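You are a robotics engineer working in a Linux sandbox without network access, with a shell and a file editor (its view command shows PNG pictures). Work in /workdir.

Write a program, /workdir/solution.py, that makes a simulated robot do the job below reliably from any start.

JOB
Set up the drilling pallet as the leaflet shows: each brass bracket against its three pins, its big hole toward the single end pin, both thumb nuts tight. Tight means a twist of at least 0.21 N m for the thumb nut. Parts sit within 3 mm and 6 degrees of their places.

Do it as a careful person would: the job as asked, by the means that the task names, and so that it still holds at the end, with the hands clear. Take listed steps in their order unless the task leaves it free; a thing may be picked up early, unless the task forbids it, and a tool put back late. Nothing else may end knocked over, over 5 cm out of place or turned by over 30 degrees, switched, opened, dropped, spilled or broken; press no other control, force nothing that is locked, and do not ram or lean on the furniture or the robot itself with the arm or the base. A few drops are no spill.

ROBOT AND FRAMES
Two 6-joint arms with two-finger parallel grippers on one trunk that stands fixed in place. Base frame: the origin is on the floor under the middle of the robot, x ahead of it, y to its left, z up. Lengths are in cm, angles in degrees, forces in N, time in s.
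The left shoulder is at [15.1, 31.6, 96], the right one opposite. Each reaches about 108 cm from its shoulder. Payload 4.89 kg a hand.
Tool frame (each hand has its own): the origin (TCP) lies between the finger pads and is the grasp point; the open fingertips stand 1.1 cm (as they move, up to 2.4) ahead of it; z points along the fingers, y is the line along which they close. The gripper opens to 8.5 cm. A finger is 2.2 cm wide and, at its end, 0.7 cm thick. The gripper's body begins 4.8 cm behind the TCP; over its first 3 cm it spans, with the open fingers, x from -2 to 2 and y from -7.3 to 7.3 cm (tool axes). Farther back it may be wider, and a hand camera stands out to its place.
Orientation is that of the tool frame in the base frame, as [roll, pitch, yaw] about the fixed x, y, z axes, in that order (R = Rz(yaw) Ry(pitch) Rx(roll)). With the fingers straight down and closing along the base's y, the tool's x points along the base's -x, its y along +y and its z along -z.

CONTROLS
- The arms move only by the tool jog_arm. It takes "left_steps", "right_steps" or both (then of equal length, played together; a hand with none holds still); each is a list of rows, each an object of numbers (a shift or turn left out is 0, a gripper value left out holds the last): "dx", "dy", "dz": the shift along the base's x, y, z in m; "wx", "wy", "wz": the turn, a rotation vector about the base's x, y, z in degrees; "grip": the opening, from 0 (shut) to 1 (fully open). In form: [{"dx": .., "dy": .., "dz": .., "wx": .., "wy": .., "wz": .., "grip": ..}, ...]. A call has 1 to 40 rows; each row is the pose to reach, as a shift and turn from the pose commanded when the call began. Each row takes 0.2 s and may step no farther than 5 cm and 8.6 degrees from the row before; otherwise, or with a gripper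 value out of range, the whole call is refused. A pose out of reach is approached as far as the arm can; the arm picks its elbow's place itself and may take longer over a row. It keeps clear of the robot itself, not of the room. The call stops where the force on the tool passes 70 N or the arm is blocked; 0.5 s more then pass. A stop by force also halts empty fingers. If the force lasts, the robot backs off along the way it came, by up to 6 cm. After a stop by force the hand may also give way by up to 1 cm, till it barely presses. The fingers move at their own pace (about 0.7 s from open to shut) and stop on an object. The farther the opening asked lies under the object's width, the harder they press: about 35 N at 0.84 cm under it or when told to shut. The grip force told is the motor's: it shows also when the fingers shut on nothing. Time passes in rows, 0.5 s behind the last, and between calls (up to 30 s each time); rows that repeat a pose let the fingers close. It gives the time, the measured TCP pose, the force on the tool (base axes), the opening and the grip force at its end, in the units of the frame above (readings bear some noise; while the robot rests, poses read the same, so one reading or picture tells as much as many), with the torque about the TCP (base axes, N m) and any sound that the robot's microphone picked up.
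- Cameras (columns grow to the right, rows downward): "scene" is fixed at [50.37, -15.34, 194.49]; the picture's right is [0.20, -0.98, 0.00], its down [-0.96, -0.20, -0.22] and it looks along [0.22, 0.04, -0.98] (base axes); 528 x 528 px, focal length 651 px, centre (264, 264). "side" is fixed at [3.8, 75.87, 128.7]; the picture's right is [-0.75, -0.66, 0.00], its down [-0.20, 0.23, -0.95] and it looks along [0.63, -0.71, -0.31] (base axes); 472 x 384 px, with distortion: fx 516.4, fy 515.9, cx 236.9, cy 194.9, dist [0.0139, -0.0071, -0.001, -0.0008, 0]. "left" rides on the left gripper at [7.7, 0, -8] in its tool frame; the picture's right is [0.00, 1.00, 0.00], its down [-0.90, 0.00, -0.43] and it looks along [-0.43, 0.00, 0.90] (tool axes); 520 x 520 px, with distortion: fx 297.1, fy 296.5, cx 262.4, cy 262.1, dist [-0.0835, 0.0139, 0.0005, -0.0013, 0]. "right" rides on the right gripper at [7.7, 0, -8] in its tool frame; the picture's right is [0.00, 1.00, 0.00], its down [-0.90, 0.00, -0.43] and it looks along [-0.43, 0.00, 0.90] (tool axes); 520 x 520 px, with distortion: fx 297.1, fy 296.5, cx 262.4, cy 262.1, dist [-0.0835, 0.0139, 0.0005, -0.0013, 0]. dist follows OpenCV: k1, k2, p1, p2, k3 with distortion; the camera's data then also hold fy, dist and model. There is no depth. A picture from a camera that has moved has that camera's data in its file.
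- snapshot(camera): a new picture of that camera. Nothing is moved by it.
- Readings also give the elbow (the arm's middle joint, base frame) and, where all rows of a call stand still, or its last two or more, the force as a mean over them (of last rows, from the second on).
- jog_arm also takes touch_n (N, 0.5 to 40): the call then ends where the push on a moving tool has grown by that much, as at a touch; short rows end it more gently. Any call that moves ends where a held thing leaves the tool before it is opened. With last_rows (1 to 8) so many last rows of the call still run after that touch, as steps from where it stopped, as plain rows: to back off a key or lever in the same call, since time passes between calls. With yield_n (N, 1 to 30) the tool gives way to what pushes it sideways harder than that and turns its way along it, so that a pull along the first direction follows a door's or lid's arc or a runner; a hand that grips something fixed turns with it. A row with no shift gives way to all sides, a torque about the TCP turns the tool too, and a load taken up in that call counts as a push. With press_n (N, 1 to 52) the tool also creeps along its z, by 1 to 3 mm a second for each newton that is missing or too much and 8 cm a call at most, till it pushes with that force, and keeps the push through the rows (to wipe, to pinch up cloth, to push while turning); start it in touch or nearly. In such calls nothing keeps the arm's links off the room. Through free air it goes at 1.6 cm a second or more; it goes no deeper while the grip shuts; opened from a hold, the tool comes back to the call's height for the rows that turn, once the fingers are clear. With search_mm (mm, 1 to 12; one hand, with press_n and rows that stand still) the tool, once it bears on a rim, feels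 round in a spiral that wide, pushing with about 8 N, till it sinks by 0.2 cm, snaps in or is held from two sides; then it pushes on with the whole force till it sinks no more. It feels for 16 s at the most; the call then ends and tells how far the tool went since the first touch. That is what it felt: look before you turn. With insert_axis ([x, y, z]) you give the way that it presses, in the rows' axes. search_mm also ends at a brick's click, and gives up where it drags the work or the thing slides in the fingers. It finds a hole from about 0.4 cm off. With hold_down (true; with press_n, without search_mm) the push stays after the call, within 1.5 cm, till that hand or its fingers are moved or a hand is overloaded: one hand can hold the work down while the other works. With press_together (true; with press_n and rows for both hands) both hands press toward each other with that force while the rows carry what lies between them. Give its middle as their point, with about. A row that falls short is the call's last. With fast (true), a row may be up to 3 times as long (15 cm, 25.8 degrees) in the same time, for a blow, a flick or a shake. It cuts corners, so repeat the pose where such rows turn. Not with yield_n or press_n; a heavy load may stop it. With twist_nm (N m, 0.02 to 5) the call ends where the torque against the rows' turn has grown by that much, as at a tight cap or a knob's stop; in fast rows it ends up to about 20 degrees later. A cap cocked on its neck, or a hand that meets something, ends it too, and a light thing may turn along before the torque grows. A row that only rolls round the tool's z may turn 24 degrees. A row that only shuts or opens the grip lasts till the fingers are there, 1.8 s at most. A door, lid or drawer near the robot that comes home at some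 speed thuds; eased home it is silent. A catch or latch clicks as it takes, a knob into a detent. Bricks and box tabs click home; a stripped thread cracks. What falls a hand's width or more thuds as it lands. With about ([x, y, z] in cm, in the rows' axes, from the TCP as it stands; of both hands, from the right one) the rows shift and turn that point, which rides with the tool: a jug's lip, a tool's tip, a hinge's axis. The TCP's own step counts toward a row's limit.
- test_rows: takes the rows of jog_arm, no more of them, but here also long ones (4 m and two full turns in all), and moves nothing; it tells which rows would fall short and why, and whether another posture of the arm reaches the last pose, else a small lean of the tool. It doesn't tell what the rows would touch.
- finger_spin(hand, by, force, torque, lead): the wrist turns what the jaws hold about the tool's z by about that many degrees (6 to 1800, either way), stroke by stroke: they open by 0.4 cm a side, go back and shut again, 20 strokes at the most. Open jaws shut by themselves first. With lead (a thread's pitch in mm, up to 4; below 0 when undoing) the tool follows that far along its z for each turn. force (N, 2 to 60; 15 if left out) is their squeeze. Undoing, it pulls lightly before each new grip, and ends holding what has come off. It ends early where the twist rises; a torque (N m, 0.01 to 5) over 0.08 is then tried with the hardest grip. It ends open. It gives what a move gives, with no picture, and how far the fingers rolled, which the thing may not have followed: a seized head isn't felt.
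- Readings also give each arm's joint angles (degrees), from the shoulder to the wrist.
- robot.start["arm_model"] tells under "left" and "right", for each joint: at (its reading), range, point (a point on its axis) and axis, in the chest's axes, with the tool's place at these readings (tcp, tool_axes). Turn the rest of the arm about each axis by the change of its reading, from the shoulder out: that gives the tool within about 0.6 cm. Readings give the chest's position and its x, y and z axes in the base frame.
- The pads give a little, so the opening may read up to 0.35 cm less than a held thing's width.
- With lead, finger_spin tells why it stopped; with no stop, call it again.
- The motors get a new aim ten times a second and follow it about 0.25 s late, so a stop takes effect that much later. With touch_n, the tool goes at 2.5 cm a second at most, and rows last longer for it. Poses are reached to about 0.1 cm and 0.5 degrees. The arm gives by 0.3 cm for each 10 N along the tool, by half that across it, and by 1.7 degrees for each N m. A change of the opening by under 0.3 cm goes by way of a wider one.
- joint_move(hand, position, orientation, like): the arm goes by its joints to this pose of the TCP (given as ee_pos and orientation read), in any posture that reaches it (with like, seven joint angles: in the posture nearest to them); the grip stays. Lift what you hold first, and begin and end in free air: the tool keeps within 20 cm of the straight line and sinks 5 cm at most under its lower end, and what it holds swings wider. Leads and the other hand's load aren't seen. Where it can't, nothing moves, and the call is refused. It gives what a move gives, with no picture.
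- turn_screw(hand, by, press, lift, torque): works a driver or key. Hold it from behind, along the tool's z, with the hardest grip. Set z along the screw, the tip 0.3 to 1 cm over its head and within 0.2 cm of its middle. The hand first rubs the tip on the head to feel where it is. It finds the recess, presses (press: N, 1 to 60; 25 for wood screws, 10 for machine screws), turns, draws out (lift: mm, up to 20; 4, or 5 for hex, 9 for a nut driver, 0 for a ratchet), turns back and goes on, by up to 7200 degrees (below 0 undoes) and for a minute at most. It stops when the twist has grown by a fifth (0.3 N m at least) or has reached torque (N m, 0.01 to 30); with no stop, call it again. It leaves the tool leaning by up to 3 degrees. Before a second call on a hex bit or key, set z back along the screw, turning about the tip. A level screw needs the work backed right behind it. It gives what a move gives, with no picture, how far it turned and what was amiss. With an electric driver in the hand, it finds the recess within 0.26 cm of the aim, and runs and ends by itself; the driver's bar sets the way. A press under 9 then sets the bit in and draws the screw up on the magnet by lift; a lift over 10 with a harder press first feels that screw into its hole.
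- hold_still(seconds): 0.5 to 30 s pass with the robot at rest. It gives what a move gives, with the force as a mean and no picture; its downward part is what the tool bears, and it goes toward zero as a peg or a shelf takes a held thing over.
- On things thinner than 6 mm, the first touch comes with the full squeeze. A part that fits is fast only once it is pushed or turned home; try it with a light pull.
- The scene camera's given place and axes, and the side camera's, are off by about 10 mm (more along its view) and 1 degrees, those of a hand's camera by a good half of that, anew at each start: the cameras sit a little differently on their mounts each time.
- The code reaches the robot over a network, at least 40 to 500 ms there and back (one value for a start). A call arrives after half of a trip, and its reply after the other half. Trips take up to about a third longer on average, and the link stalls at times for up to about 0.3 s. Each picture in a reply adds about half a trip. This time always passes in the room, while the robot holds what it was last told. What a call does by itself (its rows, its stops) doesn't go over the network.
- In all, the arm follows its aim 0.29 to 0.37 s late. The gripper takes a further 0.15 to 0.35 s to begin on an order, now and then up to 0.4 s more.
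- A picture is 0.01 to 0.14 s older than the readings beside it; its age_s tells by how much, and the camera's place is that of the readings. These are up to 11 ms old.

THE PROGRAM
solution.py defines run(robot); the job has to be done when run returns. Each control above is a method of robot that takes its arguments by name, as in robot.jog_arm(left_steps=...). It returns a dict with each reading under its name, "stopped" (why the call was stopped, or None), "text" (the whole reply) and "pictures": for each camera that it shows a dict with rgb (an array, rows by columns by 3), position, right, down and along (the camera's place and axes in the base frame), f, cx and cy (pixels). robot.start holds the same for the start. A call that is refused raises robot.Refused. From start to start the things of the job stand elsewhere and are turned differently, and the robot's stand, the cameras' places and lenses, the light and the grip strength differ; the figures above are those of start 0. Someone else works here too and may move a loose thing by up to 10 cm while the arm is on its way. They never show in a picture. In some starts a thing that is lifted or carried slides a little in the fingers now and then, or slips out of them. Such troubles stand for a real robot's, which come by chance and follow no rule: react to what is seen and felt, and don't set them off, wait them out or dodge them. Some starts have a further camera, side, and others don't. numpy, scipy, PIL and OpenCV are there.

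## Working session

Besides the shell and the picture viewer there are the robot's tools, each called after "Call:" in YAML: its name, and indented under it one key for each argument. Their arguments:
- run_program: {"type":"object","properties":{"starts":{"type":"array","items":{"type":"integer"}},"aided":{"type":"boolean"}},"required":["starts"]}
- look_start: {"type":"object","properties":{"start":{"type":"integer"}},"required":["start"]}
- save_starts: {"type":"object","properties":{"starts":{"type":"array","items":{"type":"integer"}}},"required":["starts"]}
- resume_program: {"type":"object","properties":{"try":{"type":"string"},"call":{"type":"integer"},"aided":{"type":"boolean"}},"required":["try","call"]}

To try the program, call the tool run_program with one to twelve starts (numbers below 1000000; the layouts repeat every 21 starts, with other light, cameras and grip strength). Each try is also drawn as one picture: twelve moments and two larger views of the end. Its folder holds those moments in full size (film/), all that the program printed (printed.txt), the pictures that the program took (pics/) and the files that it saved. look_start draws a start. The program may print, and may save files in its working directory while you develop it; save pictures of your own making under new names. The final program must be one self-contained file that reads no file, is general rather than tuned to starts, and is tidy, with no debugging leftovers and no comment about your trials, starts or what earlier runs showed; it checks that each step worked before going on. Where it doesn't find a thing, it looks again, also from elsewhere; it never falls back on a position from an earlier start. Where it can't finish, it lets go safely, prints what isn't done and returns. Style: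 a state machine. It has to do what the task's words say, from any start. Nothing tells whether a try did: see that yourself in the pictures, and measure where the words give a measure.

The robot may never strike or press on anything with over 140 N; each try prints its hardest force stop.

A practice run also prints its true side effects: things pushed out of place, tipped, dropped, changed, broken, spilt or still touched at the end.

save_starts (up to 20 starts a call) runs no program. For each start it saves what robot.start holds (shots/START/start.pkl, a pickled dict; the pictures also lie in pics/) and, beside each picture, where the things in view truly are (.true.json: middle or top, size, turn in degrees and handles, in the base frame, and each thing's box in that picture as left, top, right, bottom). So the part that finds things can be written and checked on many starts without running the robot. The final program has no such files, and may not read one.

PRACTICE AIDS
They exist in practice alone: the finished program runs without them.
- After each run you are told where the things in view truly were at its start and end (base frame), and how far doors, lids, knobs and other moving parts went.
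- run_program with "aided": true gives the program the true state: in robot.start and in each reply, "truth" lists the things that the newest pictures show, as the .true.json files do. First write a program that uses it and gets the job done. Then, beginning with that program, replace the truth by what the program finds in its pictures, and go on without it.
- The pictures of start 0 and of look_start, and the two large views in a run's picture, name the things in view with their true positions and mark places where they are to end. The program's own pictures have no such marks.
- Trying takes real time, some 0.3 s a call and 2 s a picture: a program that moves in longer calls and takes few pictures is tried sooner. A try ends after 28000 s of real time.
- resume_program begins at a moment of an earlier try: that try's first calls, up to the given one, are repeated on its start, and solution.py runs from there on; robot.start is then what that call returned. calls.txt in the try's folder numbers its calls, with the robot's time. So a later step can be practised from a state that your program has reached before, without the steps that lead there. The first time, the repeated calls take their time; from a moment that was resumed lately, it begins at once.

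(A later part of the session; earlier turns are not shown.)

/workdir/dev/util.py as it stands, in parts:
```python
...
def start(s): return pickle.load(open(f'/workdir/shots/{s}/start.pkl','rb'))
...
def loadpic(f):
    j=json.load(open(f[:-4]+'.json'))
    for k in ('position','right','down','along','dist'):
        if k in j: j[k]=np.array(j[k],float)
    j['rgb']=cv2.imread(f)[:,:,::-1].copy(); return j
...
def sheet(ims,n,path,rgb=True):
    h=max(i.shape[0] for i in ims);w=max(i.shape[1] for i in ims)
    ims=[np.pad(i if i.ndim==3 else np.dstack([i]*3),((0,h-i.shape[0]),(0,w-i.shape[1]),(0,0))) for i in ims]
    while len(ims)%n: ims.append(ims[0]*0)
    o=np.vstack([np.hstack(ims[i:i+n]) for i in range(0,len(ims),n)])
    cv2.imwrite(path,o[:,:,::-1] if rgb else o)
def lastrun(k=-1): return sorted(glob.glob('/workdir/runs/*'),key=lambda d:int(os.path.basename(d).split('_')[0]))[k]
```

```bash
cd /workdir; head -c 6500 runs/007*/printed.txt | cut -c1-200
```

```text
(0, 0, -0.3) [ 0.   -0.03  0.01] [-179.9, 0.0, 179.9]
(0, 0, -0.3) [ 0.01 -0.02 -0.02] [-179.9, 0.0, 179.9]
(0, 0, -0.3) [ 0.05  0.07 -0.02] [-179.9, 0.0, 179.9]
(0, 0, -0.3) [ 0.08  0.04 -0.01] [-179.9, 0.0, 179.9]
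(0, 0, -0.3) [ 0.08  0.04 -0.  ] [-179.9, 0.0, 179.9]
(0, 0, -0.3) [ 0.06  0.03 -0.02] [-179.9, 0.0, 179.9]
(0, 0, 0.3) [ 0.06  0.05 -0.  ] [-179.9, 0.0, 179.9]
(0, 0, 0.3) [ 0.06  0.05 -0.  ] [-179.9, 0.0, 179.9]
(0, 0, 0.3) [ 0.07  0.03 -0.04] [-179.9, 0.0, 179.9]
(0, 0, 0.3) [ 0.05  0.06 -0.03] [-179.9, 0.0, 179.9]
(0, 0, 0.3) [0.05 0.05 0.  ] [-179.9, 0.0, 179.9]
(0, 0, 0.3) [ 0.05  0.04 -0.07] [-179.9, 0.0, 179.9]
(0, 0, -1.5) [ 0.07  0.07 -0.03] [-179.9, 0.0, 179.9]
(0, 0, 1.5) [-0.03  0.06 -0.08] [-179.9, 0.0, 179.9]
(0, 0, -1.5) [ 0.02  0.09 -0.04] [-179.9, 0.0, 179.9]
(0, 0, 1.5) [ 0.    0.09 -0.1 ] [-179.9, 0.0, 179.9]
(0, 0, -1.5) [ 0.01  0.1  -0.06] [-179.9, 0.0, 179.9]
(0, 0, 1.5) [ 0.03  0.09 -0.06] [-179.9, 0.0, 179.9]
(0, 0, -0.1) [ 0.02  0.07 -0.05] [-179.9, 0.0, 179.9]
(0, 0, -0.1) [ 0.01  0.09 -0.03] [-179.9, 0.0, 179.9]
(0, 0, -0.1) [ 0.02  0.07 -0.04] [-179.9, 0.0, 179.9]
(0, 0, -0.1) [ 0.02  0.09 -0.05] [-179.9, 0.0, 179.9]
(0, 0, -0.1) [ 0.03  0.08 -0.07] [-179.9, 0.0, 179.9]
(0, 0, -0.1) [ 0.01  0.09 -0.08] [-179.9, 0.0, 179.9]
(0, 0, -0.1) [ 0.02  0.08 -0.08] [-179.9, 0.0, 179.9]
(0, 0, -0.1) [ 0.02  0.   -0.09] [-179.9, 0.0, 179.9]
(0.1, 0, 0) [ 0.08  0.04 -0.07] [-179.9, 0.0, 179.9]
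(0.1, 0, 0) [-0.02  0.04 -0.06] [-179.9, 0.0, 179.9]
(0.1, 0, 0) [ 0.05  0.05 -0.05] [-179.9, 0.0, 179.9]
(0.1, 0, 0) [ 0.03  0.08 -0.07] [-179.9, 0.0, 179.9]
(-0.1, 0, 0) [ 0.04  0.07 -0.06] [-179.9, 0.0, 179.9]
(-0.1, 0, 0) [ 0.03  0.07 -0.06] [-179.9, 0.0, 179.9]
(-0.1, 0, 0) [ 0.04  0.06 -0.06] [-179.9, 0.0, 179.9]
(-0.1, 0, 0) [ 0.05  0.06 -0.06] [-179.9, 0.0, 179.9]
(0, 0, -5) [ 0.    0.07 -0.09] [-179.9, -0.1, 179.9]
(0, 0, 5) [ 0.11  0.06 -0.14] [-179.9, 0.0, 179.9]
(0, 0, -5) [ 0.    0.12 -0.1 ] [-179.9, -0.1, 179.9]
(0, 0, 5) [ 0.1   0.04 -0.05] [-179.9, 0.0, 179.9]
(0, 0, -5) [ 0.13  0.05 -0.06] [-179.9, -0.1, 179.9]
(0, 0, 5) [ 0.01  0.15 -0.1 ] [-179.9, 0.0, 179.9]
at 54.0 [79.19  0.17 79.14] [179.9, 0.1, 179.7] [ 0.5  0.5 -0.3] [-0.05, -0.04, 0.02] 2.14 0.0 
shut 55.7 [79.2   0.17 79.15] [179.9, 0.1, 179.7] [-0.19, -0.06, 0.19] [-0.01, 0.01, -0.01] 1.23 42.9 
over 61.8 [ 86.61 -33.41  81.61] [-179.8, 0.0, 179.8] [-0.3 -0.7 -0.4] [0.0, 0.01, -0.03] 1.23 42.5 
   off [-0.06  -0.025  0.66 ]
touch 65.2 [ 86.68 -33.37  79.54] [-179.8, 0.0, 179.8] [ 0.4 -0.5  0.5] [-0.03, -0.01, -0.01] 1.23 43.1 stopped in row 12 (right hand): the force on the tool change
   off [ 0.01   0.015 -1.41 ]
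touch 66.5 [ 86.69 -33.37  79.54] [-179.8, 0.1, 179.8] [ 0.8  0.  -0.2] [0.01, -0.02, 0.01] 1.23 42.9 stopped in row 3 (right hand): the force on the tool changed
   off [ 0.02   0.015 -1.41 ]
touch 67.9 [ 86.69 -33.37  79.54] [-179.8, 0.1, 179.8] [ 1.  -0.3  1.8] [0.0, 0.0, 0.03] 1.23 42.6 stopped in row 4 (right hand): the force on the tool changed
   off [ 0.02   0.015 -1.41 ]
press 70.8 [ 86.69 -33.36  79.54] [-179.8, 0.1, 179.8] [-0.89, -0.09, 6.94] [-0.02, 0.04, 0.02] 1.23 43.0 
   off [ 0.02   0.025 -1.41 ]
open 72.6 [ 86.7  -33.36  79.54] [-179.8, 0.1, 179.8] [0.04, -0.43, 0.17] [0.02, 0.0, 0.0] 1.85 0.2 
at 82.9 [ 8.310e+01 -3.000e-02  7.919e+01] [-180.0, -0.2, 179.9] [ 1.2 -0.1  0.5] [0.01, 0.01, 0.02] 2.16 0.0 
shut 84.3 [ 8.309e+01 -4.000e-02  7.918e+01] [-180.0, -0.2, 179.9] [-0.08, -0.1, 0.39] [-0.05, 0.0, -0.03] 1.18 42.7 
over 90.1 [ 82.38 -32.78  81.5 ] [179.7, 0.0, 179.9] [ 0.  -0.2 -0.1] [0.0, 0.02, 0.04] 0.01 29.9 
   off [0.    0.535 0.52 ]
touch 93.3 [ 82.39 -32.84  79.15] [179.7, 0.1, 179.9] [-0.2  0.5  0.2] [-0.02, 0.01, 0.02] 0.01 30.0 
   off [ 0.01   0.475 -1.83 ]
touch 95.1 [ 82.43 -32.91  78.65] [179.7, 0.0, 179.9] [-0.9 -1.2  0.2] [0.06, 0.01, 0.0] 0.01 30.5 stopped in row 5 (right hand): the force on the tool changed
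   off [ 0.05   0.405 -2.33 ]
touch 96.5 [ 82.43 -32.92  78.64] [179.7, 0.0, 179.9] [-0.5 -3.1 -1.3] [-0.04, 0.01, -0.03] 0.01 30.3 stopped in row 4 (right hand): the force on the tool changed
   off [ 0.05   0.395 -2.34 ]
press 99.3 [ 82.41 -32.93  78.61] [179.8, 0.2, 179.9] [0.79, -3.31, 7.37] [-0.1, 0.05, -0.04] 0.01 30.9 
   off [ 0.03   0.385 -2.37 ]
open 101.4 [ 82.41 -33.04  78.62] [-180.0, 0.2, 179.9] [-0.1, -2.81, 1.01] [-0.02, 0.02, -0.01] 1.96 0.1 
at 110.0 [86.8  -0.39 79.24] [-179.7, 0.2, -179.6] [-0.2  0.6 -0.1] [0.0, -0.02, -0.06] 2.11 0.0 
shut 111.6 [86.8  -0.38 79.25] [-179.7, 0.2, -179.6] [-0.23, -0.13, 0.14] [0.01, 0.01, -0.01] 1.19 43.1 
over 116.7 [82.46 -9.66 81.43] [-179.7, 0.2, -179.6] [-0.4 -0.7 -0.3] [-0.02, 0.01, 0.02] 1.19 42.9 
   off [0.17  0.065 0.38 ]
touch 118.7 [82.38 -9.69 80.89] [-179.7, 0.2, -179.6] [ 0.2 -0.6  0.1] [-0.01, 0.0, 0.01] 1.19 43.2 stopped in row 6 (right hand): the force on the tool changed
   off [ 0.09   0.035 -0.16 ]
touch 120.1 [82.38 -9.7  80.88] [-179.7, 0.1, -179.6] [-1.2  0.1 -0.4] [-0.02, 0.07, -0.01] 1.19 42.5 stopped in row 4 (right hand): the force on the tool changed
   off [ 0.09   0.025 -0.17 ]
touch 121.5 [82.48 -9.66 80.91] [-179.7, 0.0, -179.6] [-3.1 -0.8  0.7] [0.0, 0.09, -0.01] 1.19 42.9 stopped in row 4 (right hand): the force on the tool changed
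   off [ 0.19   0.065 -0.14 ]
press 124.3 [82.43 -9.67 80.38] [-179.7, 0.0, -179.6] [-3.63, -0.56, 5.52] [0.0, 0.1, -0.02] 1.19 43.1 
   off [ 0.14   0.055 -0.67 ]
open 125.8 [82.54 -9.68 80.38] [-179.7, -0.1, -179.6] [-0.94, -0.03, 0.22] [0.01, 0.03, -0.04] 1.84 0.0 
at 133.2 [79.54  4.21 79.25] [-179.6, -0.1, 179.9] [ 0.1 -0.5  0.4] [0.0, -0.03, 0.0] 2.1 0.1 
shut 134.6 [79.55  4.22 79.26] [-179.7, -0.1, 179.9] [0.02, 0.02, 0.07] [0.02, 0.0, -0.01] 1.22 43.2 
over 139.8 [86.63 -9.32 81.43] [-180.0, -0.1, -180.0] [ 0.7  0.  -0.5] [0.02, -0.01, 0.01] 1.22 43.4 
   off [-0.11   0.355  0.37 ]
touch 141.5 [86.61 -9.31 81.05] [-180.0, 0.0, -180.0] [ 0.6 -0.1  0. ] [0.01, 0.0, -0.01] 1.22 42.9 stopped in row 5 (right hand): the force on the tool changed
   off [-0.13   0.365 -0.01 ]
touch 142.9 [86.61 -9.31 81.05] [-180.0, 0.0, -180.0] [ 0.7 -0.3  1.3] [0.04, -0.01, 0.02] 1.22 43.0 stopped in row 4 (right hand): the force on the tool changed
   off [-0.13   0.365 -0.01 ]
touch 144.3 [86.62 -9.28 81.05] [-180.0, 0.0, -180.0] [ 0.5 -0.2  1. ] [0.0, -0.02, 0.01] 1.22 42.8 stopped in row 4 (right hand): the force on the tool changed
   off [-0.12   0.395 -0.01 ]
press 147.2 [86.72 -9.26 81.04] [-180.0, 0.0, -180.0] [-1.57, -
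```

```bash
cd /workdir; sed -n 56,72p runs/007*/calls.txt; python3 - <<'EOF'
import sys; sys.path.insert(0,'/workdir/dev')
from util import *
f=sorted(glob.glob(lastrun()+'/pics/*right.png'))[-1]
sheet([cv2.resize(cv2.imread(f)[::-1,::-1],None,fx=1.6,fy=1.6)],1,'v/a.png',False)
EOF
```

```text
56 74.0 s jog_arm
57 75.5 s jog_arm
58 79.3 s jog_arm
59 80.7 s jog_arm
60 82.9 s jog_arm
61 84.3 s jog_arm
62 86.0 s jog_arm
63 88.3 s jog_arm
64 90.1 s jog_arm
65 93.3 s jog_arm
66 95.1 s jog_arm
67 96.5 s jog_arm
68 99.3 s jog_arm
69 101.4 s jog_arm
70 102.8 s jog_arm
71 104.3 s jog_arm
72 107.3 s jog_arm
```

View /workdir/v/a.png

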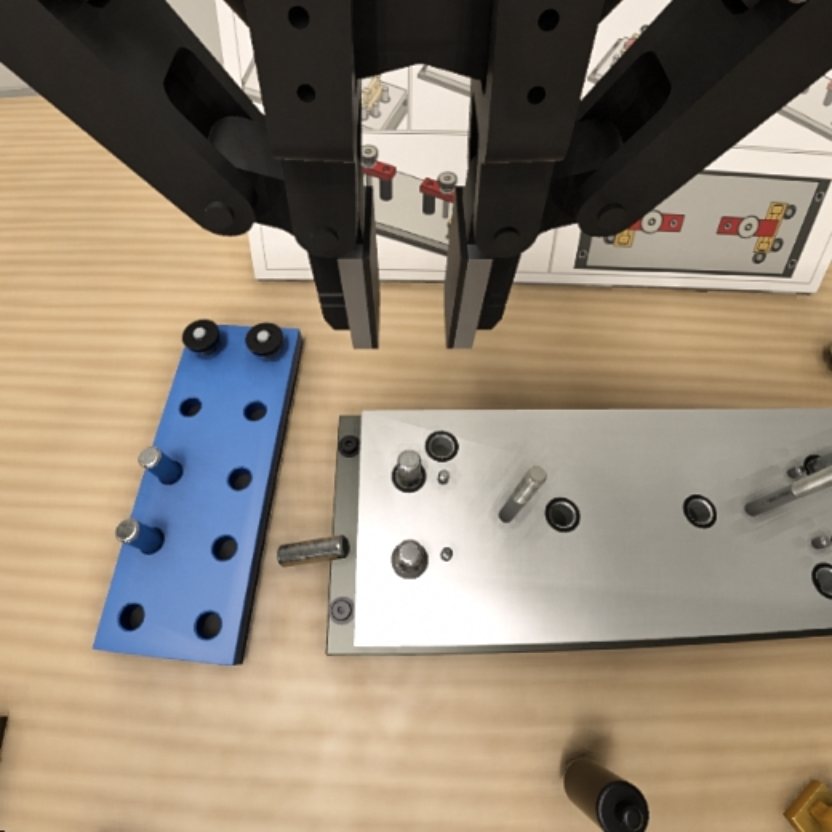

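```bash
cd /workdir; mkdir -p src
cat > src/a_geometry.py <<'EOF'
"""Sets up the drilling pallet in the leaflet's order: pins, rest blocks, brackets,
heel posts, strap clamps, washers, thumb nuts.

Lengths are in cm and angles in degrees. A pose is a 4 x 4 matrix. The frame of a
part has its origin in the middle of its foot, z up and x along its length.
"""
from dataclasses import dataclass, field
from functools import cached_property, lru_cache
from itertools import product

import cv2
import numpy as np
from numpy.lib.stride_tricks import sliding_window_view
from numpy.linalg import inv, norm
from scipy import ndimage
from scipy.optimize import least_squares
from scipy.spatial import ConvexHull, cKDTree
from scipy.spatial.transform import Rotation

X, Y, Z = np.eye(3)


# ---------------------------------------------------------------- poses

def shift(x=0.0, y=0.0, z=0.0):
    pose = np.eye(4)
    pose[:3, 3] = x, y, z
    return pose


def turn(vector):
    pose = np.eye(4)
    pose[:3, :3] = cv2.Rodrigues(np.radians(np.asarray(vector, float)))[0]
    return pose


def turn_of(pose):
    return Rotation.from_matrix(pose[:3, :3]).as_rotvec(degrees=True)


def placed(pose, points):
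    return np.asarray(points, float) @ pose[:3, :3].T + pose[:3, 3]


def unit(vectors):
    return vectors / np.maximum(norm(vectors, axis=-1, keepdims=True), 1e-9)


def wrapped(angle):
    return (angle + 180) % 360 - 180


def heading(vector):
    return np.degrees(np.arctan2(vector[..., 1], vector[..., 0]))


def slant(direction):
    """The angle between a unit vector and straight up."""
    return np.degrees(np.arccos(np.clip(direction[..., 2], -1, 1)))


def steps(low, high, pitch):
    return np.linspace(low, high, int(np.ceil((high - low) / pitch - 1e-9)) + 1)


def lattice(low, high, pitch):
    axes = [steps(a, b, pitch) for a, b in zip(low, high)]
    return np.stack(np.meshgrid(*axes, indexing="ij"), -1)


# ---------------------------------------------------------------- shapes

def circle(centre, radius, normal=Z, pitch=0.2):
    """Points and tangents of a circle whose normal lies along y or z."""
    angle = np.linspace(0, 2 * np.pi, max(12, int(2 * np.pi * radius / pitch)), endpoint=False)
    spokes = np.outer(np.cos(angle), X) + np.outer(np.sin(angle), np.cross(normal, X))
    return np.asarray(centre) + radius * spokes, np.cross(normal, spokes)


def segment(start, end, pitch=0.2):
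    """Points and tangents of a straight edge."""
    count = int(np.clip(norm(end - start) / pitch, 1, 30))
    along = (np.arange(count) + 0.5) / count
    return start + np.outer(along, end - start), np.tile(unit(end - start), (count, 1))


class Solid:
    """A convex body, given by its corners."""

    def __init__(self, corners):
        self.corners = np.array(corners, float)
        self.hull = ConvexHull(self.corners)
        self.planes = np.unique(self.hull.equations.round(6), axis=0)

    @cached_property
    def creases(self):
        hull, found = self.hull, []
        for face, others in enumerate(hull.neighbors):
            for other in others:
                if other > face and hull.equations[face, :3] @ hull.equations[other, :3] < 0.85:
                    ends = np.intersect1d(hull.simplices[face], hull.simplices[other])
                    found.append(segment(*self.corners[ends]))
        return found

    def edges(self, eye):
        return self.creases

    def cuts(self, eye, points, reach):
        """Which rays from the eye meet the body within reach times the way to their point."""
        room = -(self.planes[:, :3] @ eye + self.planes[:, 3] + 0.012)
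        rate = (points - eye) @ self.planes[:, :3].T + 1e-12
        when = room / rate
        enter = np.where(rate < 0, when, 0).max(1)
        return enter < np.where(rate > 0, when, reach).min(1)

    def skin(self, pitch):
        """Points spread over the surface."""
        points = lattice(self.corners.min(0), self.corners.max(0), pitch).reshape(-1, 3)
        depth = points @ self.planes[:, :3].T + self.planes[:, 3]
        face, gap = depth.argmax(1), depth.max(1)
        return (points - gap[:, None] * self.planes[face, :3])[abs(gap) < pitch / 2]


class Cylinder(Solid):
    def __init__(self, radius, foot, top, x=0.0, y=0.0):
        self.radius = radius
        self.ends = np.array([[x, y, foot], [x, y, top]])
        super().__init__(np.vstack([circle(end, radius, pitch=radius / 4)[0] for end in self.ends]))

    @cached_property
    def creases(self):
        return [circle(end, self.radius) for end in self.ends]

    def edges(self, eye):
        toward = (eye - self.ends[0]) * (1, 1, 0)
        near = self.radius / max(norm(toward), self.radius)
        toward = unit(toward) * self.radius
        aside = np.array([-toward[1], toward[0], 0]) * np.sqrt(1 - near ** 2)
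        return self.creases + [segment(*(self.ends + near * toward + s * aside)) for s in (1, -1)]

    def skin(self, pitch):
        foot, top = self.ends
        rings = [circle(foot + h * Z, self.radius, pitch=pitch * 0.7)
                 for h in steps(0, top[2] - foot[2], pitch)]
        rings += [circle(end, self.radius / 2, pitch=pitch) for end in self.ends]
        return np.vstack([ring[0] for ring in rings])


def box(xs, ys, zs):
    return Solid(list(product(xs, ys, zs)))


def both(half):
    return -half, half


class Shape:
    """Convex bodies, the mouths (centre, radius, normal) of holes in them, and a colour."""

    def __init__(self, tint, solids, holes=(), pitch=0.25):
        self.tint, self.solids, self.pitch = tint, solids, pitch
        self.holes = [(np.array(c, float), n, circle(c, r, n, 0.12)) for c, r, n in holes]
        self.corners = np.vstack([solid.corners for solid in solids])
        self.middle = (self.corners.min(0) + self.corners.max(0)) / 2
        self.radius = norm(self.corners - self.middle, axis=1).max()

    @cached_property
    def skin(self):
        return np.vstack([solid.skin(self.pitch) for solid in self.solids])

    def cuts(self, eye, points, reach=1.0):
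        return np.any([solid.cuts(eye, points, reach) for solid in self.solids], axis=0)

    def outline(self, eye):
        """The edges seen from the eye: points, normals across the line of sight (outward on
        the contour), and which of the points lie on the contour and which round a hole."""
        edges = [edge for solid in self.solids for edge in solid.edges(eye)]
        plain = sum(len(edge[0]) for edge in edges)
        edges += [rim for centre, normal, rim in self.holes if unit(eye - centre) @ normal > 0.25]
        points, tangents = (np.vstack(column) for column in zip(*edges))
        seen = np.flatnonzero(~self.cuts(eye, points))
        points = points[seen]
        normals = unit(np.cross(tangents[seen], points - eye))
        free = [~self.cuts(eye, points + s * 0.06 * normals, 9.0) for s in (1, -1)]
        normals[free[1]] *= -1
        return points, normals, free[0] | free[1], seen >= plain


# The pallet's frame lies in the middle of its top face, x along its length. It has two
# like stations, half a turn apart; these are the places in the one toward +x.
PALLET_HEIGHT = 2.2
HEEL_X, STUD_X, WORK_X = 3.8, 6.8, 10.0
STUD_TOP = 6.5
PIN_HOLES = [(WORK_X, -3.925), (11.825, -2.2), (11.825, 2.2)]
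BUSH_RADIUS = 0.93
BUSHES = np.array([(s * x, s * y, 0) for s in (1, -1) for x, y in PIN_HOLES + [(HEEL_X, 0)]])
PALLET = Shape(
    "grey",
    [box(both(14.5), both(6.2), (-1.45, 0)), box(both(16), both(6.5), (-PALLET_HEIGHT, -1.45))]
    + [Cylinder(0.38, 0, STUD_TOP, x) for x in both(STUD_X)]
    + [Cylinder(0.28, 0, 0.8, x, y) for x, y in product(both(WORK_X), both(2))],
    [(centre, BUSH_RADIUS, Z) for centre in BUSHES], pitch=0.45)

RACK_HOLES = list(product((-8.15, -4.35, -0.55, 3.55), both(2)))
RACK_PEGS = list(product([7.95], both(2)))
RACK = Shape("blue", [box(both(9.78), both(3.55), (0, 1.45))], pitch=0.45)
PEGS = Shape("grey", [Cylinder(r, 1.45, top, x, y)
                      for x, y in RACK_PEGS for r, top in ((0.7, 2.6), (0.38, 3.15))])

PIN = Shape("steel", [Cylinder(0.6, 0, 3.8)])
BLOCK = Shape("grey", [box(both(3), both(1.1), (0, 1.2))],
              [((x, 0, z), 0.39, n) for x in both(2) for z, n in ((1.2, Z), (0, -Z))])
BRACKET = Shape(
    "brass",
    [box(both(3.3), both(1.2), (0, 0.7)), box(both(2.8), both(0.4), (0.7, 3.0)),
     box((1.9, 2.9), both(0.7), (3.2, 3.6)), box((-2.9, -1.9), both(0.7), (3.2, 3.6))],
    [((x, 0.4 * s, z), r, s * Y) for s in (1, -1) for x, z, r in ((1.7, 1.9, 0.75), (-1.2, 1.8, 0.28))])
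POST = Shape("black", [Cylinder(0.6, 0, 1.2), Cylinder(1.0, 1.2, 5.4), Cylinder(0.38, 5.4, 6.3)])
STRAP = Shape(
    "red",
    [Solid([(x, y, z) for y in both(1.1)
            for x, z in ((-4.1, 0), (-4.1, 1.2), (2.5, 1.2), (4.1, 0.5), (4.1, 0))])],
    [((x, 0, z), 0.47, n) for x in (0.1, -2.9) for z, n in ((1.2, Z), (0, -Z))])
WASHER = Shape("black", [Cylinder(1.15, 0, 0.4)], [((0, 0, 0.4), 0.45, Z), ((0, 0, 0), 0.45, -Z)])
NUT = Shape("steel", [Cylinder(0.85, 0, 0.85), Cylinder(1.47, 0.85, 1.8)],
            [((0, 0, 1.8), 0.43, Z), ((0, 0, 0), 0.43, -Z)])


EOF
cat > src/b_vision.py <<'EOF'
# ---------------------------------------------------------------- pictures

EDGE_BINS = 12


def ramp(values, low, high):
    return np.clip((values - low) / (high - low), 0, 1).astype(np.float32)


def sampled(image, pixels, border=0.0):
    grid = np.asarray(pixels, np.float32)
    flat = grid if grid.ndim == 3 else grid.reshape(1, -1, 2)
    values = cv2.remap(image, flat, None, cv2.INTER_LINEAR, borderValue=[border] * 4)
    return values.reshape(grid.shape[:-1] + image.shape[2:])


def disc(radius):
    return cv2.getStructuringElement(cv2.MORPH_ELLIPSE, (2 * int(radius) + 1,) * 2)


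def blobs(mask):
    return cv2.findContours(mask.astype(np.uint8), cv2.RETR_EXTERNAL, cv2.CHAIN_APPROX_NONE)[0]


def told_pose(picture):
    """The camera's pose as the picture gives it."""
    pose = shift(*picture["position"])
    axes = np.column_stack([picture[name] for name in ("right", "down", "along")])
    pose[:3, :3] = Rotation.from_matrix(axes).as_matrix()
    return pose


class View:
    """A picture with its camera. Where hidden is set, the robot is in the way."""

    def __init__(self, picture):
        self.rgb = np.asarray(picture["rgb"], np.float32)
        self.pose = told_pose(picture)
        self.focal = np.array([picture["f"], picture.get("fy", picture["f"])])
        self.centre = np.array([picture["cx"], picture["cy"]]) - 0.5
        self.lens = np.array(picture.get("dist", np.zeros(5)), float)
        self.hidden = np.zeros(self.rgb.shape[:2], np.float32)

    @property
    def eye(self):
        return self.pose[:3, 3]

    def project(self, points):
        local = (np.asarray(points) - self.eye) @ self.pose[:3, :3]
        depth = np.maximum(local[..., 2], norm(local[..., :2], axis=-1) / 3 + 1e-6)
        x, y = local[..., 0] / depth, local[..., 1] / depth
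        k1, k2, p1, p2, k3 = self.lens
        r = x * x + y * y
        gain = 1 + r * (k1 + r * (k2 + r * k3))
        bent = (x * gain + 2 * p1 * x * y + p2 * (r + 2 * x * x),
                y * gain + 2 * p2 * x * y + p1 * (r + 2 * y * y))
        return np.stack(bent, -1) * self.focal + self.centre

    def on_level(self, pixels, height):
        """Where the rays through these pixels meet a level plane."""
        bent = (np.reshape(pixels, (-1, 1, 2)) - self.centre) / self.focal
        flat = cv2.undistortPoints(bent, np.eye(3), self.lens)[:, 0]
        rays = np.c_[flat, np.ones(len(flat))] @ self.pose[:3, :3].T
        return self.eye + rays * ((height - self.eye[2]) / np.minimum(rays[:, 2:], -0.05))

    def scale(self, point):
        """Pixels per cm at a point."""
        return self.focal[0] / norm(point - self.eye)

    def shows(self, pixels):
        return sampled(self.hidden, pixels, 1.0) < 0.1

    def silhouette(self, bodies, margin=0):
        """The pixels covered by convex bodies, each given by its corners."""
        mask = np.zeros(self.hidden.shape, np.uint8)
        for corners in bodies:
            hull = cv2.convexHull(np.round(self.project(corners) * 8).astype(np.int32))
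            cv2.fillConvexPoly(mask, hull, 1, shift=3)
        return cv2.dilate(mask, disc(margin)) > 0

    def covered_by(self, shape, pose, margin=0):
        return self.silhouette([placed(pose, solid.corners) for solid in shape.solids], margin)

    @cached_property
    def grey(self):
        return self.rgb.mean(2)

    @cached_property
    def gradients(self):
        tone = cv2.GaussianBlur(np.sqrt(self.rgb + 10) * 24, (0, 0), 0.6)
        return [cv2.Scharr(tone, -1, *order, scale=1 / 32) for order in ((1, 0), (0, 1))]

    @cached_property
    def edge_maps(self):
        """For each direction, how clearly an edge runs across it near each pixel."""
        gx, gy = self.gradients
        xx, xy, yy = (gx * gx).mean(2), (gx * gy).mean(2), (gy * gy).mean(2)
        floor = cv2.dilate(xx + yy, disc(1)) + 30
        maps = []
        for angle in np.arange(EDGE_BINS) * 2 * np.pi / EDGE_BINS:
            along = np.maximum((xx - yy) * np.cos(angle) + 2 * xy * np.sin(angle), 0)
            clear = (along ** 3 / ((xx + yy + 1e-3) ** 2 * floor)).astype(np.float32)
            maps.append(cv2.GaussianBlur(cv2.dilate(clear, disc(1)), (0, 0), 0.8))
        return np.array(maps)

    @cached_property
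    def tints(self):
        """How well each pixel fits each colour, judged against the bench's own colour."""
        red, green, blue = np.log(cv2.GaussianBlur(self.rgb, (0, 0), 0.7) + 12).transpose(2, 0, 1)
        warm, yellow = red - green, green - blue
        woody = (warm > 0.03) & (warm < 0.35) & (yellow > 0.17) & (yellow < 0.55) & (green > 4.3)
        if woody.mean() < 0.02:
            woody[:] = True
        bench_warm, bench_yellow, bench_light = (np.median(c[woody]) for c in (warm, yellow, green))
        warm, yellow, light = warm - bench_warm, yellow - bench_yellow, green - bench_light
        pale = ramp(-(warm + yellow), 0.12, 0.24)
        tints = {"red": ramp(warm, 0.2, 0.4), "blue": ramp(-(warm + yellow), 0.65, 0.9)}
        plain = (1 - tints["red"]) * (1 - tints["blue"])
        tints["brass"] = np.maximum(ramp(yellow - 1.2 * warm, 0.08, 0.2) * ramp(yellow, -0.2, -0.1),
                                    ramp(light, 0.25, 0.35) * ramp(yellow - 1.2 * warm, -0.08, 0.02)) * plain
        plain *= 1 - tints["brass"]
        tints["black"] = np.maximum(ramp(-light, 0.7, 1.0), pale * ramp(-light, 0.15, 0.5)) * plain
        tints["grey"] = np.maximum(pale * plain, tints["black"])
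        tints["steel"] = np.maximum(pale, ramp(-light, 0.3, 0.6)) * plain
        tints["white"] = pale * plain * ramp(light, -0.45, -0.25)
        tints["bench"] = plain * (1 - tints["grey"])
        return tints


# ---------------------------------------------------------------- fitting shapes to pictures

@dataclass
class Fit:
    pose: np.ndarray
    edges: float = 0.0  # share of the outline that lies on edges of the picture
    holes: float = 0.0  # the same for the holes alone
    colour: float = 0.0  # share of the silhouette that has the shape's colour
    seen: float = 0.0  # share of the outline that nothing hides

    @property
    def score(self):
        return self.edges * (0.4 + 0.6 * min(self.colour / 0.8, 1)) * min(self.seen / 0.3, 1)


def freedom(shifts=(), turns=()):
    """The ways a pose may change; the length of each vector is the change to be expected."""
    return np.array([np.r_[v, 0, 0, 0] for v in shifts] + [np.r_[0, 0, 0, v] for v in turns]).T


SLIDING = freedom((X, Y), [10 * Z])
TUMBLING = freedom((X, Y, Z), (15 * X, 15 * Y, 15 * Z))


class Trace:
    """The outline of a shape as one view would show it."""

    def __init__(self, view, shape, pose, blockers=()):
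        points, normals, contour, hole = shape.outline(placed(inv(pose), view.eye))
        points, normals = placed(pose, points), normals @ pose[:3, :3].T
        pixels = view.project(points)
        seen = view.shows(pixels)
        for other, where in blockers:
            back = inv(where)
            seen &= ~other.cuts(placed(back, view.eye), placed(back, points), 0.995)
        self.view, self.seen = view, seen.mean()
        self.points, self.pixels, self.contour, self.hole = (
            values[seen] for values in (points, pixels, contour, hole))
        self.motion = np.stack([view.project(self.points + 0.01 * axis) - self.pixels
                                for axis in (X, Y, Z)], -1) * 100
        tangents = np.cross(normals[seen], self.points - view.eye)
        across = unit(np.einsum("nij,nj->ni", self.motion, tangents))[:, ::-1] * (1, -1)
        outward = np.einsum("ni,nij,nj->n", across, self.motion, normals[seen])
        self.across = across * np.sign(outward)[:, None]
        self.weights = np.where(self.contour, 1.0, np.where(self.hole, 0.7, 0.35))

    def nearest_edges(self, reach):
        """For each point, the way in pixels to the likeliest edge, and how clear that is."""
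        if not len(self.pixels):
            return np.zeros(0), np.zeros(0)
        way = np.arange(-reach - 1, reach + 1.01, 0.5)
        line = self.pixels[:, None] + way[:, None] * self.across[:, None]
        gx, gy = (sampled(gradient, line) for gradient in self.view.gradients)
        nx, ny = self.across.T[:, :, None, None]
        across = np.sqrt(((gx * nx + gy * ny) ** 2).mean(2))
        along = np.sqrt(((gx * ny - gy * nx) ** 2).mean(2))[:, 2:-2]
        before, peak, after = across[:, :-4], across[:, 2:-2], across[:, 4:]
        crest = (peak >= across[:, 1:-3]) & (peak >= across[:, 3:-1]) & (peak > 1.5 * along)
        merit = crest * peak / (peak + 15) * np.exp(-(way[2:-2] / reach) ** 2)
        best = np.arange(len(line)), merit.argmax(1)
        bend = np.maximum(2 * peak[best] - before[best] - after[best], 1e-3)
        offsets = way[2:-2][best[1]] + np.clip((after[best] - before[best]) / (2 * bend), -0.5, 0.5)
        return offsets, crest[best] * ramp(peak[best], 2.0, 6.0)


def judged(views, shape, pose, blockers=()):
    """How well the views agree with a shape in this pose."""
    hits, weights, holes, colours, seen = [], [], [], [], []
    for view in views:
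        trace = Trace(view, shape, pose, blockers)
        offsets, clear = trace.nearest_edges(1.5)
        slack = 0.5 + 0.02 * view.scale(pose[:3, 3])
        hits.append(clear * ramp(abs(offsets), 2 * slack, slack))
        weights.append(trace.weights)
        holes.append(trace.hole)
        seen.append(trace.seen)
        if len(trace.points) > 2:
            inside = view.covered_by(shape, pose) & view.silhouette([trace.points]) & (view.hidden == 0)
            colours.extend(view.tints[shape.tint][inside])
    hits, weights, holes = map(np.concatenate, (hits, weights, holes))
    if not colours:
        return Fit(pose)
    return Fit(pose, np.average(hits, weights=weights), hits[holes].sum() / max(holes.sum(), 1),
               float(np.mean(colours)), max(seen))


def refined(views, shape, pose, free, blockers=(), reaches=(3, 2.5, 2, 1.5, 1.5)):
    """Moves a pose, in the ways that are free, until its outline lies on the pictures' edges."""
    moved = np.zeros(free.shape[1])
    for reach in reaches:
        pivot = placed(pose, shape.middle)
        rows, offsets, weights = [], [], []
        for view in views:
            trace = Trace(view, shape, pose, blockers)
            offset, clear = trace.nearest_edges(reach)
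            pull = np.einsum("ni,nij->nj", trace.across, trace.motion)
            rows.append(np.c_[pull, np.radians(np.cross(trace.points - pivot, pull))] @ free)
            offsets.append(offset)
            weights.append(clear * trace.weights)
        rows, offsets, weights = map(np.concatenate, (rows, offsets, weights))
        step = np.zeros_like(moved)
        for _ in range(5):
            trust = weights / (1 + ((offsets - rows @ step) / (0.4 * reach)) ** 2)
            step = np.linalg.solve(rows.T * trust @ rows + np.eye(len(step)),
                                   rows.T @ (trust * offsets) - moved)
        moved += step
        change = free @ step
        pose = shift(*(pivot + change[:3])) @ turn(change[3:]) @ shift(*-pivot) @ pose
    return judged(views, shape, pose, blockers)


def matches(views, shape, attitudes, middles, blockers=()):
    """Scores the shape's outline for each attitude (rows) at each place of its middle."""
    centre = middles.mean(0)
    scores = np.zeros((len(attitudes), len(middles)))
    for view in views:
        origin = np.round(view.project(centre)).astype(int)
        spots = np.round(view.project(middles) - view.project(centre)).astype(int).clip(-90, 90)
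        low, size = spots.min(0), np.ptp(spots, axis=0) + 1
        span = int(min(1.6 * shape.radius * view.scale(centre), 250)) + 6
        window = np.float32([[1, 0, span - origin[0] - low[0]], [0, 1, span - origin[1] - low[1]]])
        layers = [*view.edge_maps, cv2.GaussianBlur(view.tints[shape.tint], (0, 0), 1)]
        layers = np.array([cv2.warpAffine(layer * (1 - view.hidden), window, tuple(size + 2 * span))
                           for layer in layers])
        patches = sliding_window_view(layers, size[::-1], axis=(1, 2))
        inset = np.clip(0.2 * view.scale(centre), 1.5, 3)
        for row, attitude in enumerate(attitudes):
            trace = Trace(view, shape, shift(*centre) @ attitude @ shift(*-shape.middle), blockers)
            rim, outward = trace.pixels[trace.contour], trace.across[trace.contour] * inset
            if len(rim) < 5:
                continue
            bins = np.round(heading(trace.across) / 180 * EDGE_BINS).astype(int) % EDGE_BINS
            layer = np.r_[bins, np.full(2 * len(rim), EDGE_BINS)]
            pixels = np.vstack([trace.pixels, rim - outward, rim + outward]) - origin + span
            u, v = np.round(pixels).astype(int).clip(0, 2 * span).T
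            weight = np.r_[trace.weights / trace.weights.sum(), np.repeat([0.5, -0.25], len(rim)) / len(rim)]
            total = np.tensordot(weight.astype(np.float32), patches[layer, v, u], 1)
            scores[row] += total[spots[:, 1] - low[1], spots[:, 0] - low[0]]
    return scores / len(views)


def searched(views, shape, attitudes, middles, free, blockers=(), allowed=True, tries=3):
    """The best fit among the given attitudes and places of the shape's middle."""
    scores = matches(views, shape, attitudes, middles, blockers) * allowed
    fits = []
    for row in np.argsort(-scores.max(1))[:tries]:
        middle = middles[scores[row].argmax()]
        near = middles[norm(middles - middle, axis=1) < 0.5]
        middle = near[matches(views, shape, [attitudes[row]], near, blockers).argmax()]
        pose = shift(*middle) @ attitudes[row] @ shift(*-shape.middle)
        fits.append(refined(views, shape, pose, free, blockers))
    return max(fits, key=lambda fit: fit.score)


def attitude_of(pose):
    return shift(*-pose[:3, 3]) @ pose


def found_near(views, shape, pose, reach, yaws=(0,), blockers=()):
    """The best fit of a shape that may have slid by reach, and turned by one of the yaws."""
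    middle = placed(pose, shape.middle)
    pitch = 1.2 / max(view.scale(middle) for view in views)
    middles = middle + lattice((-reach, -reach, 0), (reach, reach, 0), pitch).reshape(-1, 3)
    attitudes = [turn(yaw * Z) @ attitude_of(pose) for yaw in yaws]
    return searched(views, shape, attitudes, middles, SLIDING, blockers)


def found_slab(view, shape, tint, level):
    """Finds the pallet or the rack, whose frame lies at that level, as a patch of colour."""
    slab = shape.solids[0].corners
    size, top = np.ptp(slab, axis=0)[:2], level + slab[:, 2].max()
    scale = view.focal[0] / (view.eye[2] - top)
    mask = cv2.morphologyEx((view.tints[tint] > 0.5).astype(np.uint8), cv2.MORPH_CLOSE, disc(0.7 * scale))
    mask = ndimage.binary_fill_holes(mask).astype(np.uint8)
    fits = []
    for blob in blobs(cv2.morphologyEx(mask, cv2.MORPH_OPEN, disc(size[1] * scale / 6))):
        ground = view.on_level(blob, top)[:, :2].astype(np.float32)
        centre, sides, yaw = cv2.minAreaRect(ground)
        if np.all(abs(np.sort(sides)[::-1] / size - 1) < 0.35):
            pose = shift(*centre, level) @ turn((yaw + 90 * (sides[0] < sides[1])) * Z)
            fits.append(found_near([view], shape, pose, 2.5, range(-8, 9, 2)))
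    return max(fits, key=lambda fit: fit.score, default=Fit(np.eye(4)))


def bush_pixels(view, pallet, reach):
    """The centres of the pallet's dark bushes in a picture, by the bushes' numbers."""
    pitch, rim = 0.1, 13
    half = np.array([15 + reach, 7 + reach, 0])
    ground = lattice(-half, half, pitch)[:, :, 0]
    pixels = view.project(placed(pallet, ground))
    spot = norm(lattice((-rim, -rim), (rim, rim), 1), axis=-1) * pitch > BUSH_RADIUS
    likeness = cv2.matchTemplate(sampled(view.grey, pixels), spot.astype(np.float32), cv2.TM_CCOEFF_NORMED)
    likeness = np.pad(likeness, rim).clip(0) * cv2.erode(view.shows(pixels).astype(np.uint8), disc(9))
    cells = np.round((BUSHES + half)[:, :2] / pitch).astype(int)
    wide, far = cv2.dilate(likeness, disc(4)), int(reach / pitch)
    votes = sum(wide[i - far:i + far + 1, j - far:j + far + 1] ** 2 for i, j in cells)
    cells += np.array(np.unravel_index(cv2.blur(votes, (3, 3)).argmax(), votes.shape)) - far
    spokes, radii = circle((0, 0, 0), 1, pitch=0.13)[0], np.arange(0.75, 1.2, 0.01)
    found = {}
    for number, (i, j) in enumerate(cells):
        around = np.s_[i - 6:i + 7, j - 6:j + 7]
        if likeness[around].max() < 0.55:
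            continue
        centre = ground[around].reshape(-1, 3)[likeness[around].argmax()]
        for _ in range(3):
            rays = view.project(placed(pallet, centre + spokes[:, None] * radii[:, None]))
            rise = ndimage.gaussian_filter1d(sampled(view.grey, rays), 4, order=1, mode="nearest")
            ring = least_squares(lambda c, edge: spokes[:, :2] @ c[:2] + c[2] - edge, [0, 0, BUSH_RADIUS],
                                 loss="cauchy", f_scale=0.02, args=[radii[rise.argmax(1)]])
            centre = centre + (*ring.x[:2], 0)
        if np.mean(abs(ring.fun) < 0.05) > 0.7 and abs(ring.x[2] - BUSH_RADIUS) < 0.09:
            found[number] = view.project(placed(pallet, centre))
    return found


EOF
cat > dev/t_scene.py <<'EOF'
import sys,time; sys.path.insert(0,'/workdir/dev')
from util import *
exec(open('/workdir/src/a_geometry.py').read()+open('/workdir/src/b_vision.py').read())
ims=[]
for s in range(40):
    t=time.time();v=View(start(s)['pictures']['scene'])
    f=found_slab(v,PALLET,'white',76.2);g=found_slab(v,RACK,'blue',74)
    print(s,f.pose[:3,3],round(heading(f.pose[:3,0]),1),round(f.edges,2),round(f.colour,2),'|',g.pose[:3,3],round(heading(g.pose[:3,0]),1),round(g.edges,2),round(g.colour,2),round(time.time()-t,2))
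    if s in(0,3,12,16,19,20):
        T=v.tints;o=np.zeros_like(v.rgb)
        for k,c in dict(bench=(0,90,0),grey=(150,150,150),red=(255,0,0),blue=(0,0,255),brass=(255,255,0),black=(-150,-150,-150),white=(100,100,100)).items(): o+=T[k][...,None]*c
        ims.append(o.clip(0,255).astype(np.uint8))
sheet(ims,3,'/workdir/v/a.png')
EOF
python3 dev/t_scene.py
```

```text
0 [ 88.776 -11.519  76.2  ] 90.2 0.88 0.88 | [93.474 14.81  74.   ] 3.8 0.9 0.78 0.48
1 [ 85.04  -18.402  76.2  ] 90.3 0.81 0.94 | [80.023  3.906 74.   ] 18.2 0.9 0.77 1.02
2 [ 85.132 -17.413  76.2  ] 90.0 0.84 0.85 | [75.198 10.138 74.   ] 171.7 0.97 0.69 0.52
3 [ 83.641 -15.315  76.2  ] 90.1 0.92 0.94 | [81.984 13.869 74.   ] 12.3 0.94 0.72 0.48
4 [ 85.136 -16.736  76.2  ] 89.3 0.66 0.9 | [87.997  8.456 74.   ] 24.2 0.78 0.8 0.93
5 [ 90.381 -13.183  76.2  ] 90.8 0.9 0.94 | [86.234 15.425 74.   ] 1.2 0.86 0.81 0.61
6 [ 85.572 -12.485  76.2  ] 89.2 0.6 0.96 | [83.828 10.656 74.   ] 175.5 0.81 0.81 0.52
7 [ 91.481 -11.347  76.2  ] 89.9 0.64 0.97 | [86.745 14.636 74.   ] 177.0 0.87 0.68 0.45
8 [ 84.709 -17.011  76.2  ] 91.3 0.56 0.95 | [74.313  6.429 74.   ] 178.3 0.84 0.84 0.44
9 [ 85.223 -20.848  76.2  ] 90.0 0.92 0.96 | [89.121  8.354 74.   ] -0.7 0.8 0.85 0.43
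10 [ 83.814 -22.94   76.2  ] 89.6 0.84 0.97 | [86.966  3.131 74.   ] 8.7 0.97 0.81 0.44
11 [ 82.904 -11.103  76.2  ] 89.8 0.93 0.95 | [86.984 16.274 74.   ] 159.6 0.95 0.76 0.42
12 [ 84.35  -17.443  76.2  ] 89.5 0.88 0.84 | [84.449  5.767 74.   ] 163.2 0.92 0.77 0.42
13 [81.621 -9.546 76.2  ] 90.8 0.79 0.87 | [79.678 17.308 74.   ] 0.6 0.91 0.8 0.45
14 [ 81.759 -16.889  76.2  ] 90.1 0.83 0.91 | [84.24   9.819 74.   ] 17.2 0.78 0.75 0.42
15 [ 84.312 -20.698  76.2  ] 90.1 0.55 0.95 | [87.436  2.933 74.   ] 175.5 0.78 0.84 0.65
16 [ 83.995 -22.34   76.2  ] 89.8 0.91 0.94 | [74.297 -1.832 74.   ] 9.2 0.94 0.76 0.98
17 [ 90.065 -11.369  76.2  ] 90.4 0.91 0.93 | [88.32  16.504 74.   ] 154.8 0.94 0.74 0.94
18 [ 83.416 -16.428  76.2  ] 89.8 0.8 0.89 | [78.306  8.063 74.   ] 13.4 0.91 0.75 0.49
19 [ 83.998 -18.325  76.2  ] 90.2 0.89 0.96 | [75.09  10.226 74.   ] 39.0 0.95 0.79 0.49
20 [ 90.419 -10.61   76.2  ] 88.9 0.89 0.96 | [94.561 13.553 74.   ] 172.1 0.74 0.84 0.43
21 [90.999 -9.062 76.2  ] 89.1 0.74 0.95 | [96.573 17.719 74.   ] 3.8 0.78 0.84 0.66
22 [ 84.922 -16.464  76.2  ] 89.8 0.91 0.93 | [80.118  5.947 74.   ] 17.9 0.92 0.77 0.66
23 [ 86.731 -16.705  76.2  ] 88.2 0.54 0.94 | [77.463 11.777 74.   ] 170.1 0.7 0.81 0.41
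24 [ 82.854 -18.312  76.2  ] 89.7 0.93 0.95 | [81.427 11.006 74.   ] 11.7 0.95 0.79 0.42
25 [ 83.623 -15.934  76.2  ] 89.8 0.87 0.93 | [86.101  9.358 74.   ] 24.6 0.88 0.8 0.44
26 [ 90.616 -12.584  76.2  ] 89.1 0.61 0.99 | [87.259 16.605 74.   ] -0.2 0.82 0.79 0.41
27 [ 86.471 -10.672  76.2  ] 89.9 0.74 0.98 | [84.548 11.991 74.   ] 176.7 0.88 0.85 0.42
28 [ 89.829 -12.944  76.2  ] 89.5 0.67 0.96 | [85.222 12.834 74.   ] 177.7 0.84 0.76 0.48
29 [ 85.347 -17.078  76.2  ] 89.7 0.71 0.86 | [75.875  6.041 74.   ] 177.4 0.88 0.68 0.88
30 [ 83.231 -21.438  76.2  ] 91.0 0.88 0.91 | [86.676  7.321 74.   ] 0.4 0.85 0.73 0.65
31 [ 84.078 -22.563  76.2  ] 89.9 0.55 0.97 | [87.167  3.872 74.   ] 9.1 0.78 0.72 0.42
32 [ 84.11  -13.588  76.2  ] 89.8 0.93 0.91 | [88.166 13.707 74.   ] 159.8 0.95 0.77 0.4
33 [ 83.65  -15.964  76.2  ] 90.3 0.63 0.89 | [83.503  6.979 74.   ] 163.9 0.78 0.77 0.66
34 [87.812 -9.98  76.2  ] 90.4 0.7 0.96 | [86.072 17.539 74.   ] 1.2 0.74 0.86 0.43
35 [ 84.348 -19.064  76.2  ] 91.0 0.83 0.92 | [86.542  7.619 74.   ] 18.0 0.73 0.77 0.42
36 [ 84.415 -21.91   76.2  ] 90.1 0.59 0.96 | [87.364  1.448 74.   ] 175.7 0.85 0.85 0.67
37 [ 84.748 -20.848  76.2  ] 90.1 0.95 0.91 | [75.059 -0.584 74.   ] 9.3 0.92 0.77 0.7
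38 [ 89.294 -12.666  76.2  ] 89.7 0.71 0.94 | [87.673 15.601 74.   ] 153.8 0.8 0.77 0.45
39 [ 83.818 -18.062  76.2  ] 89.8 0.53 0.84 | [79.397  5.699 74.   ] 12.6 0.71 0.68 0.42
```

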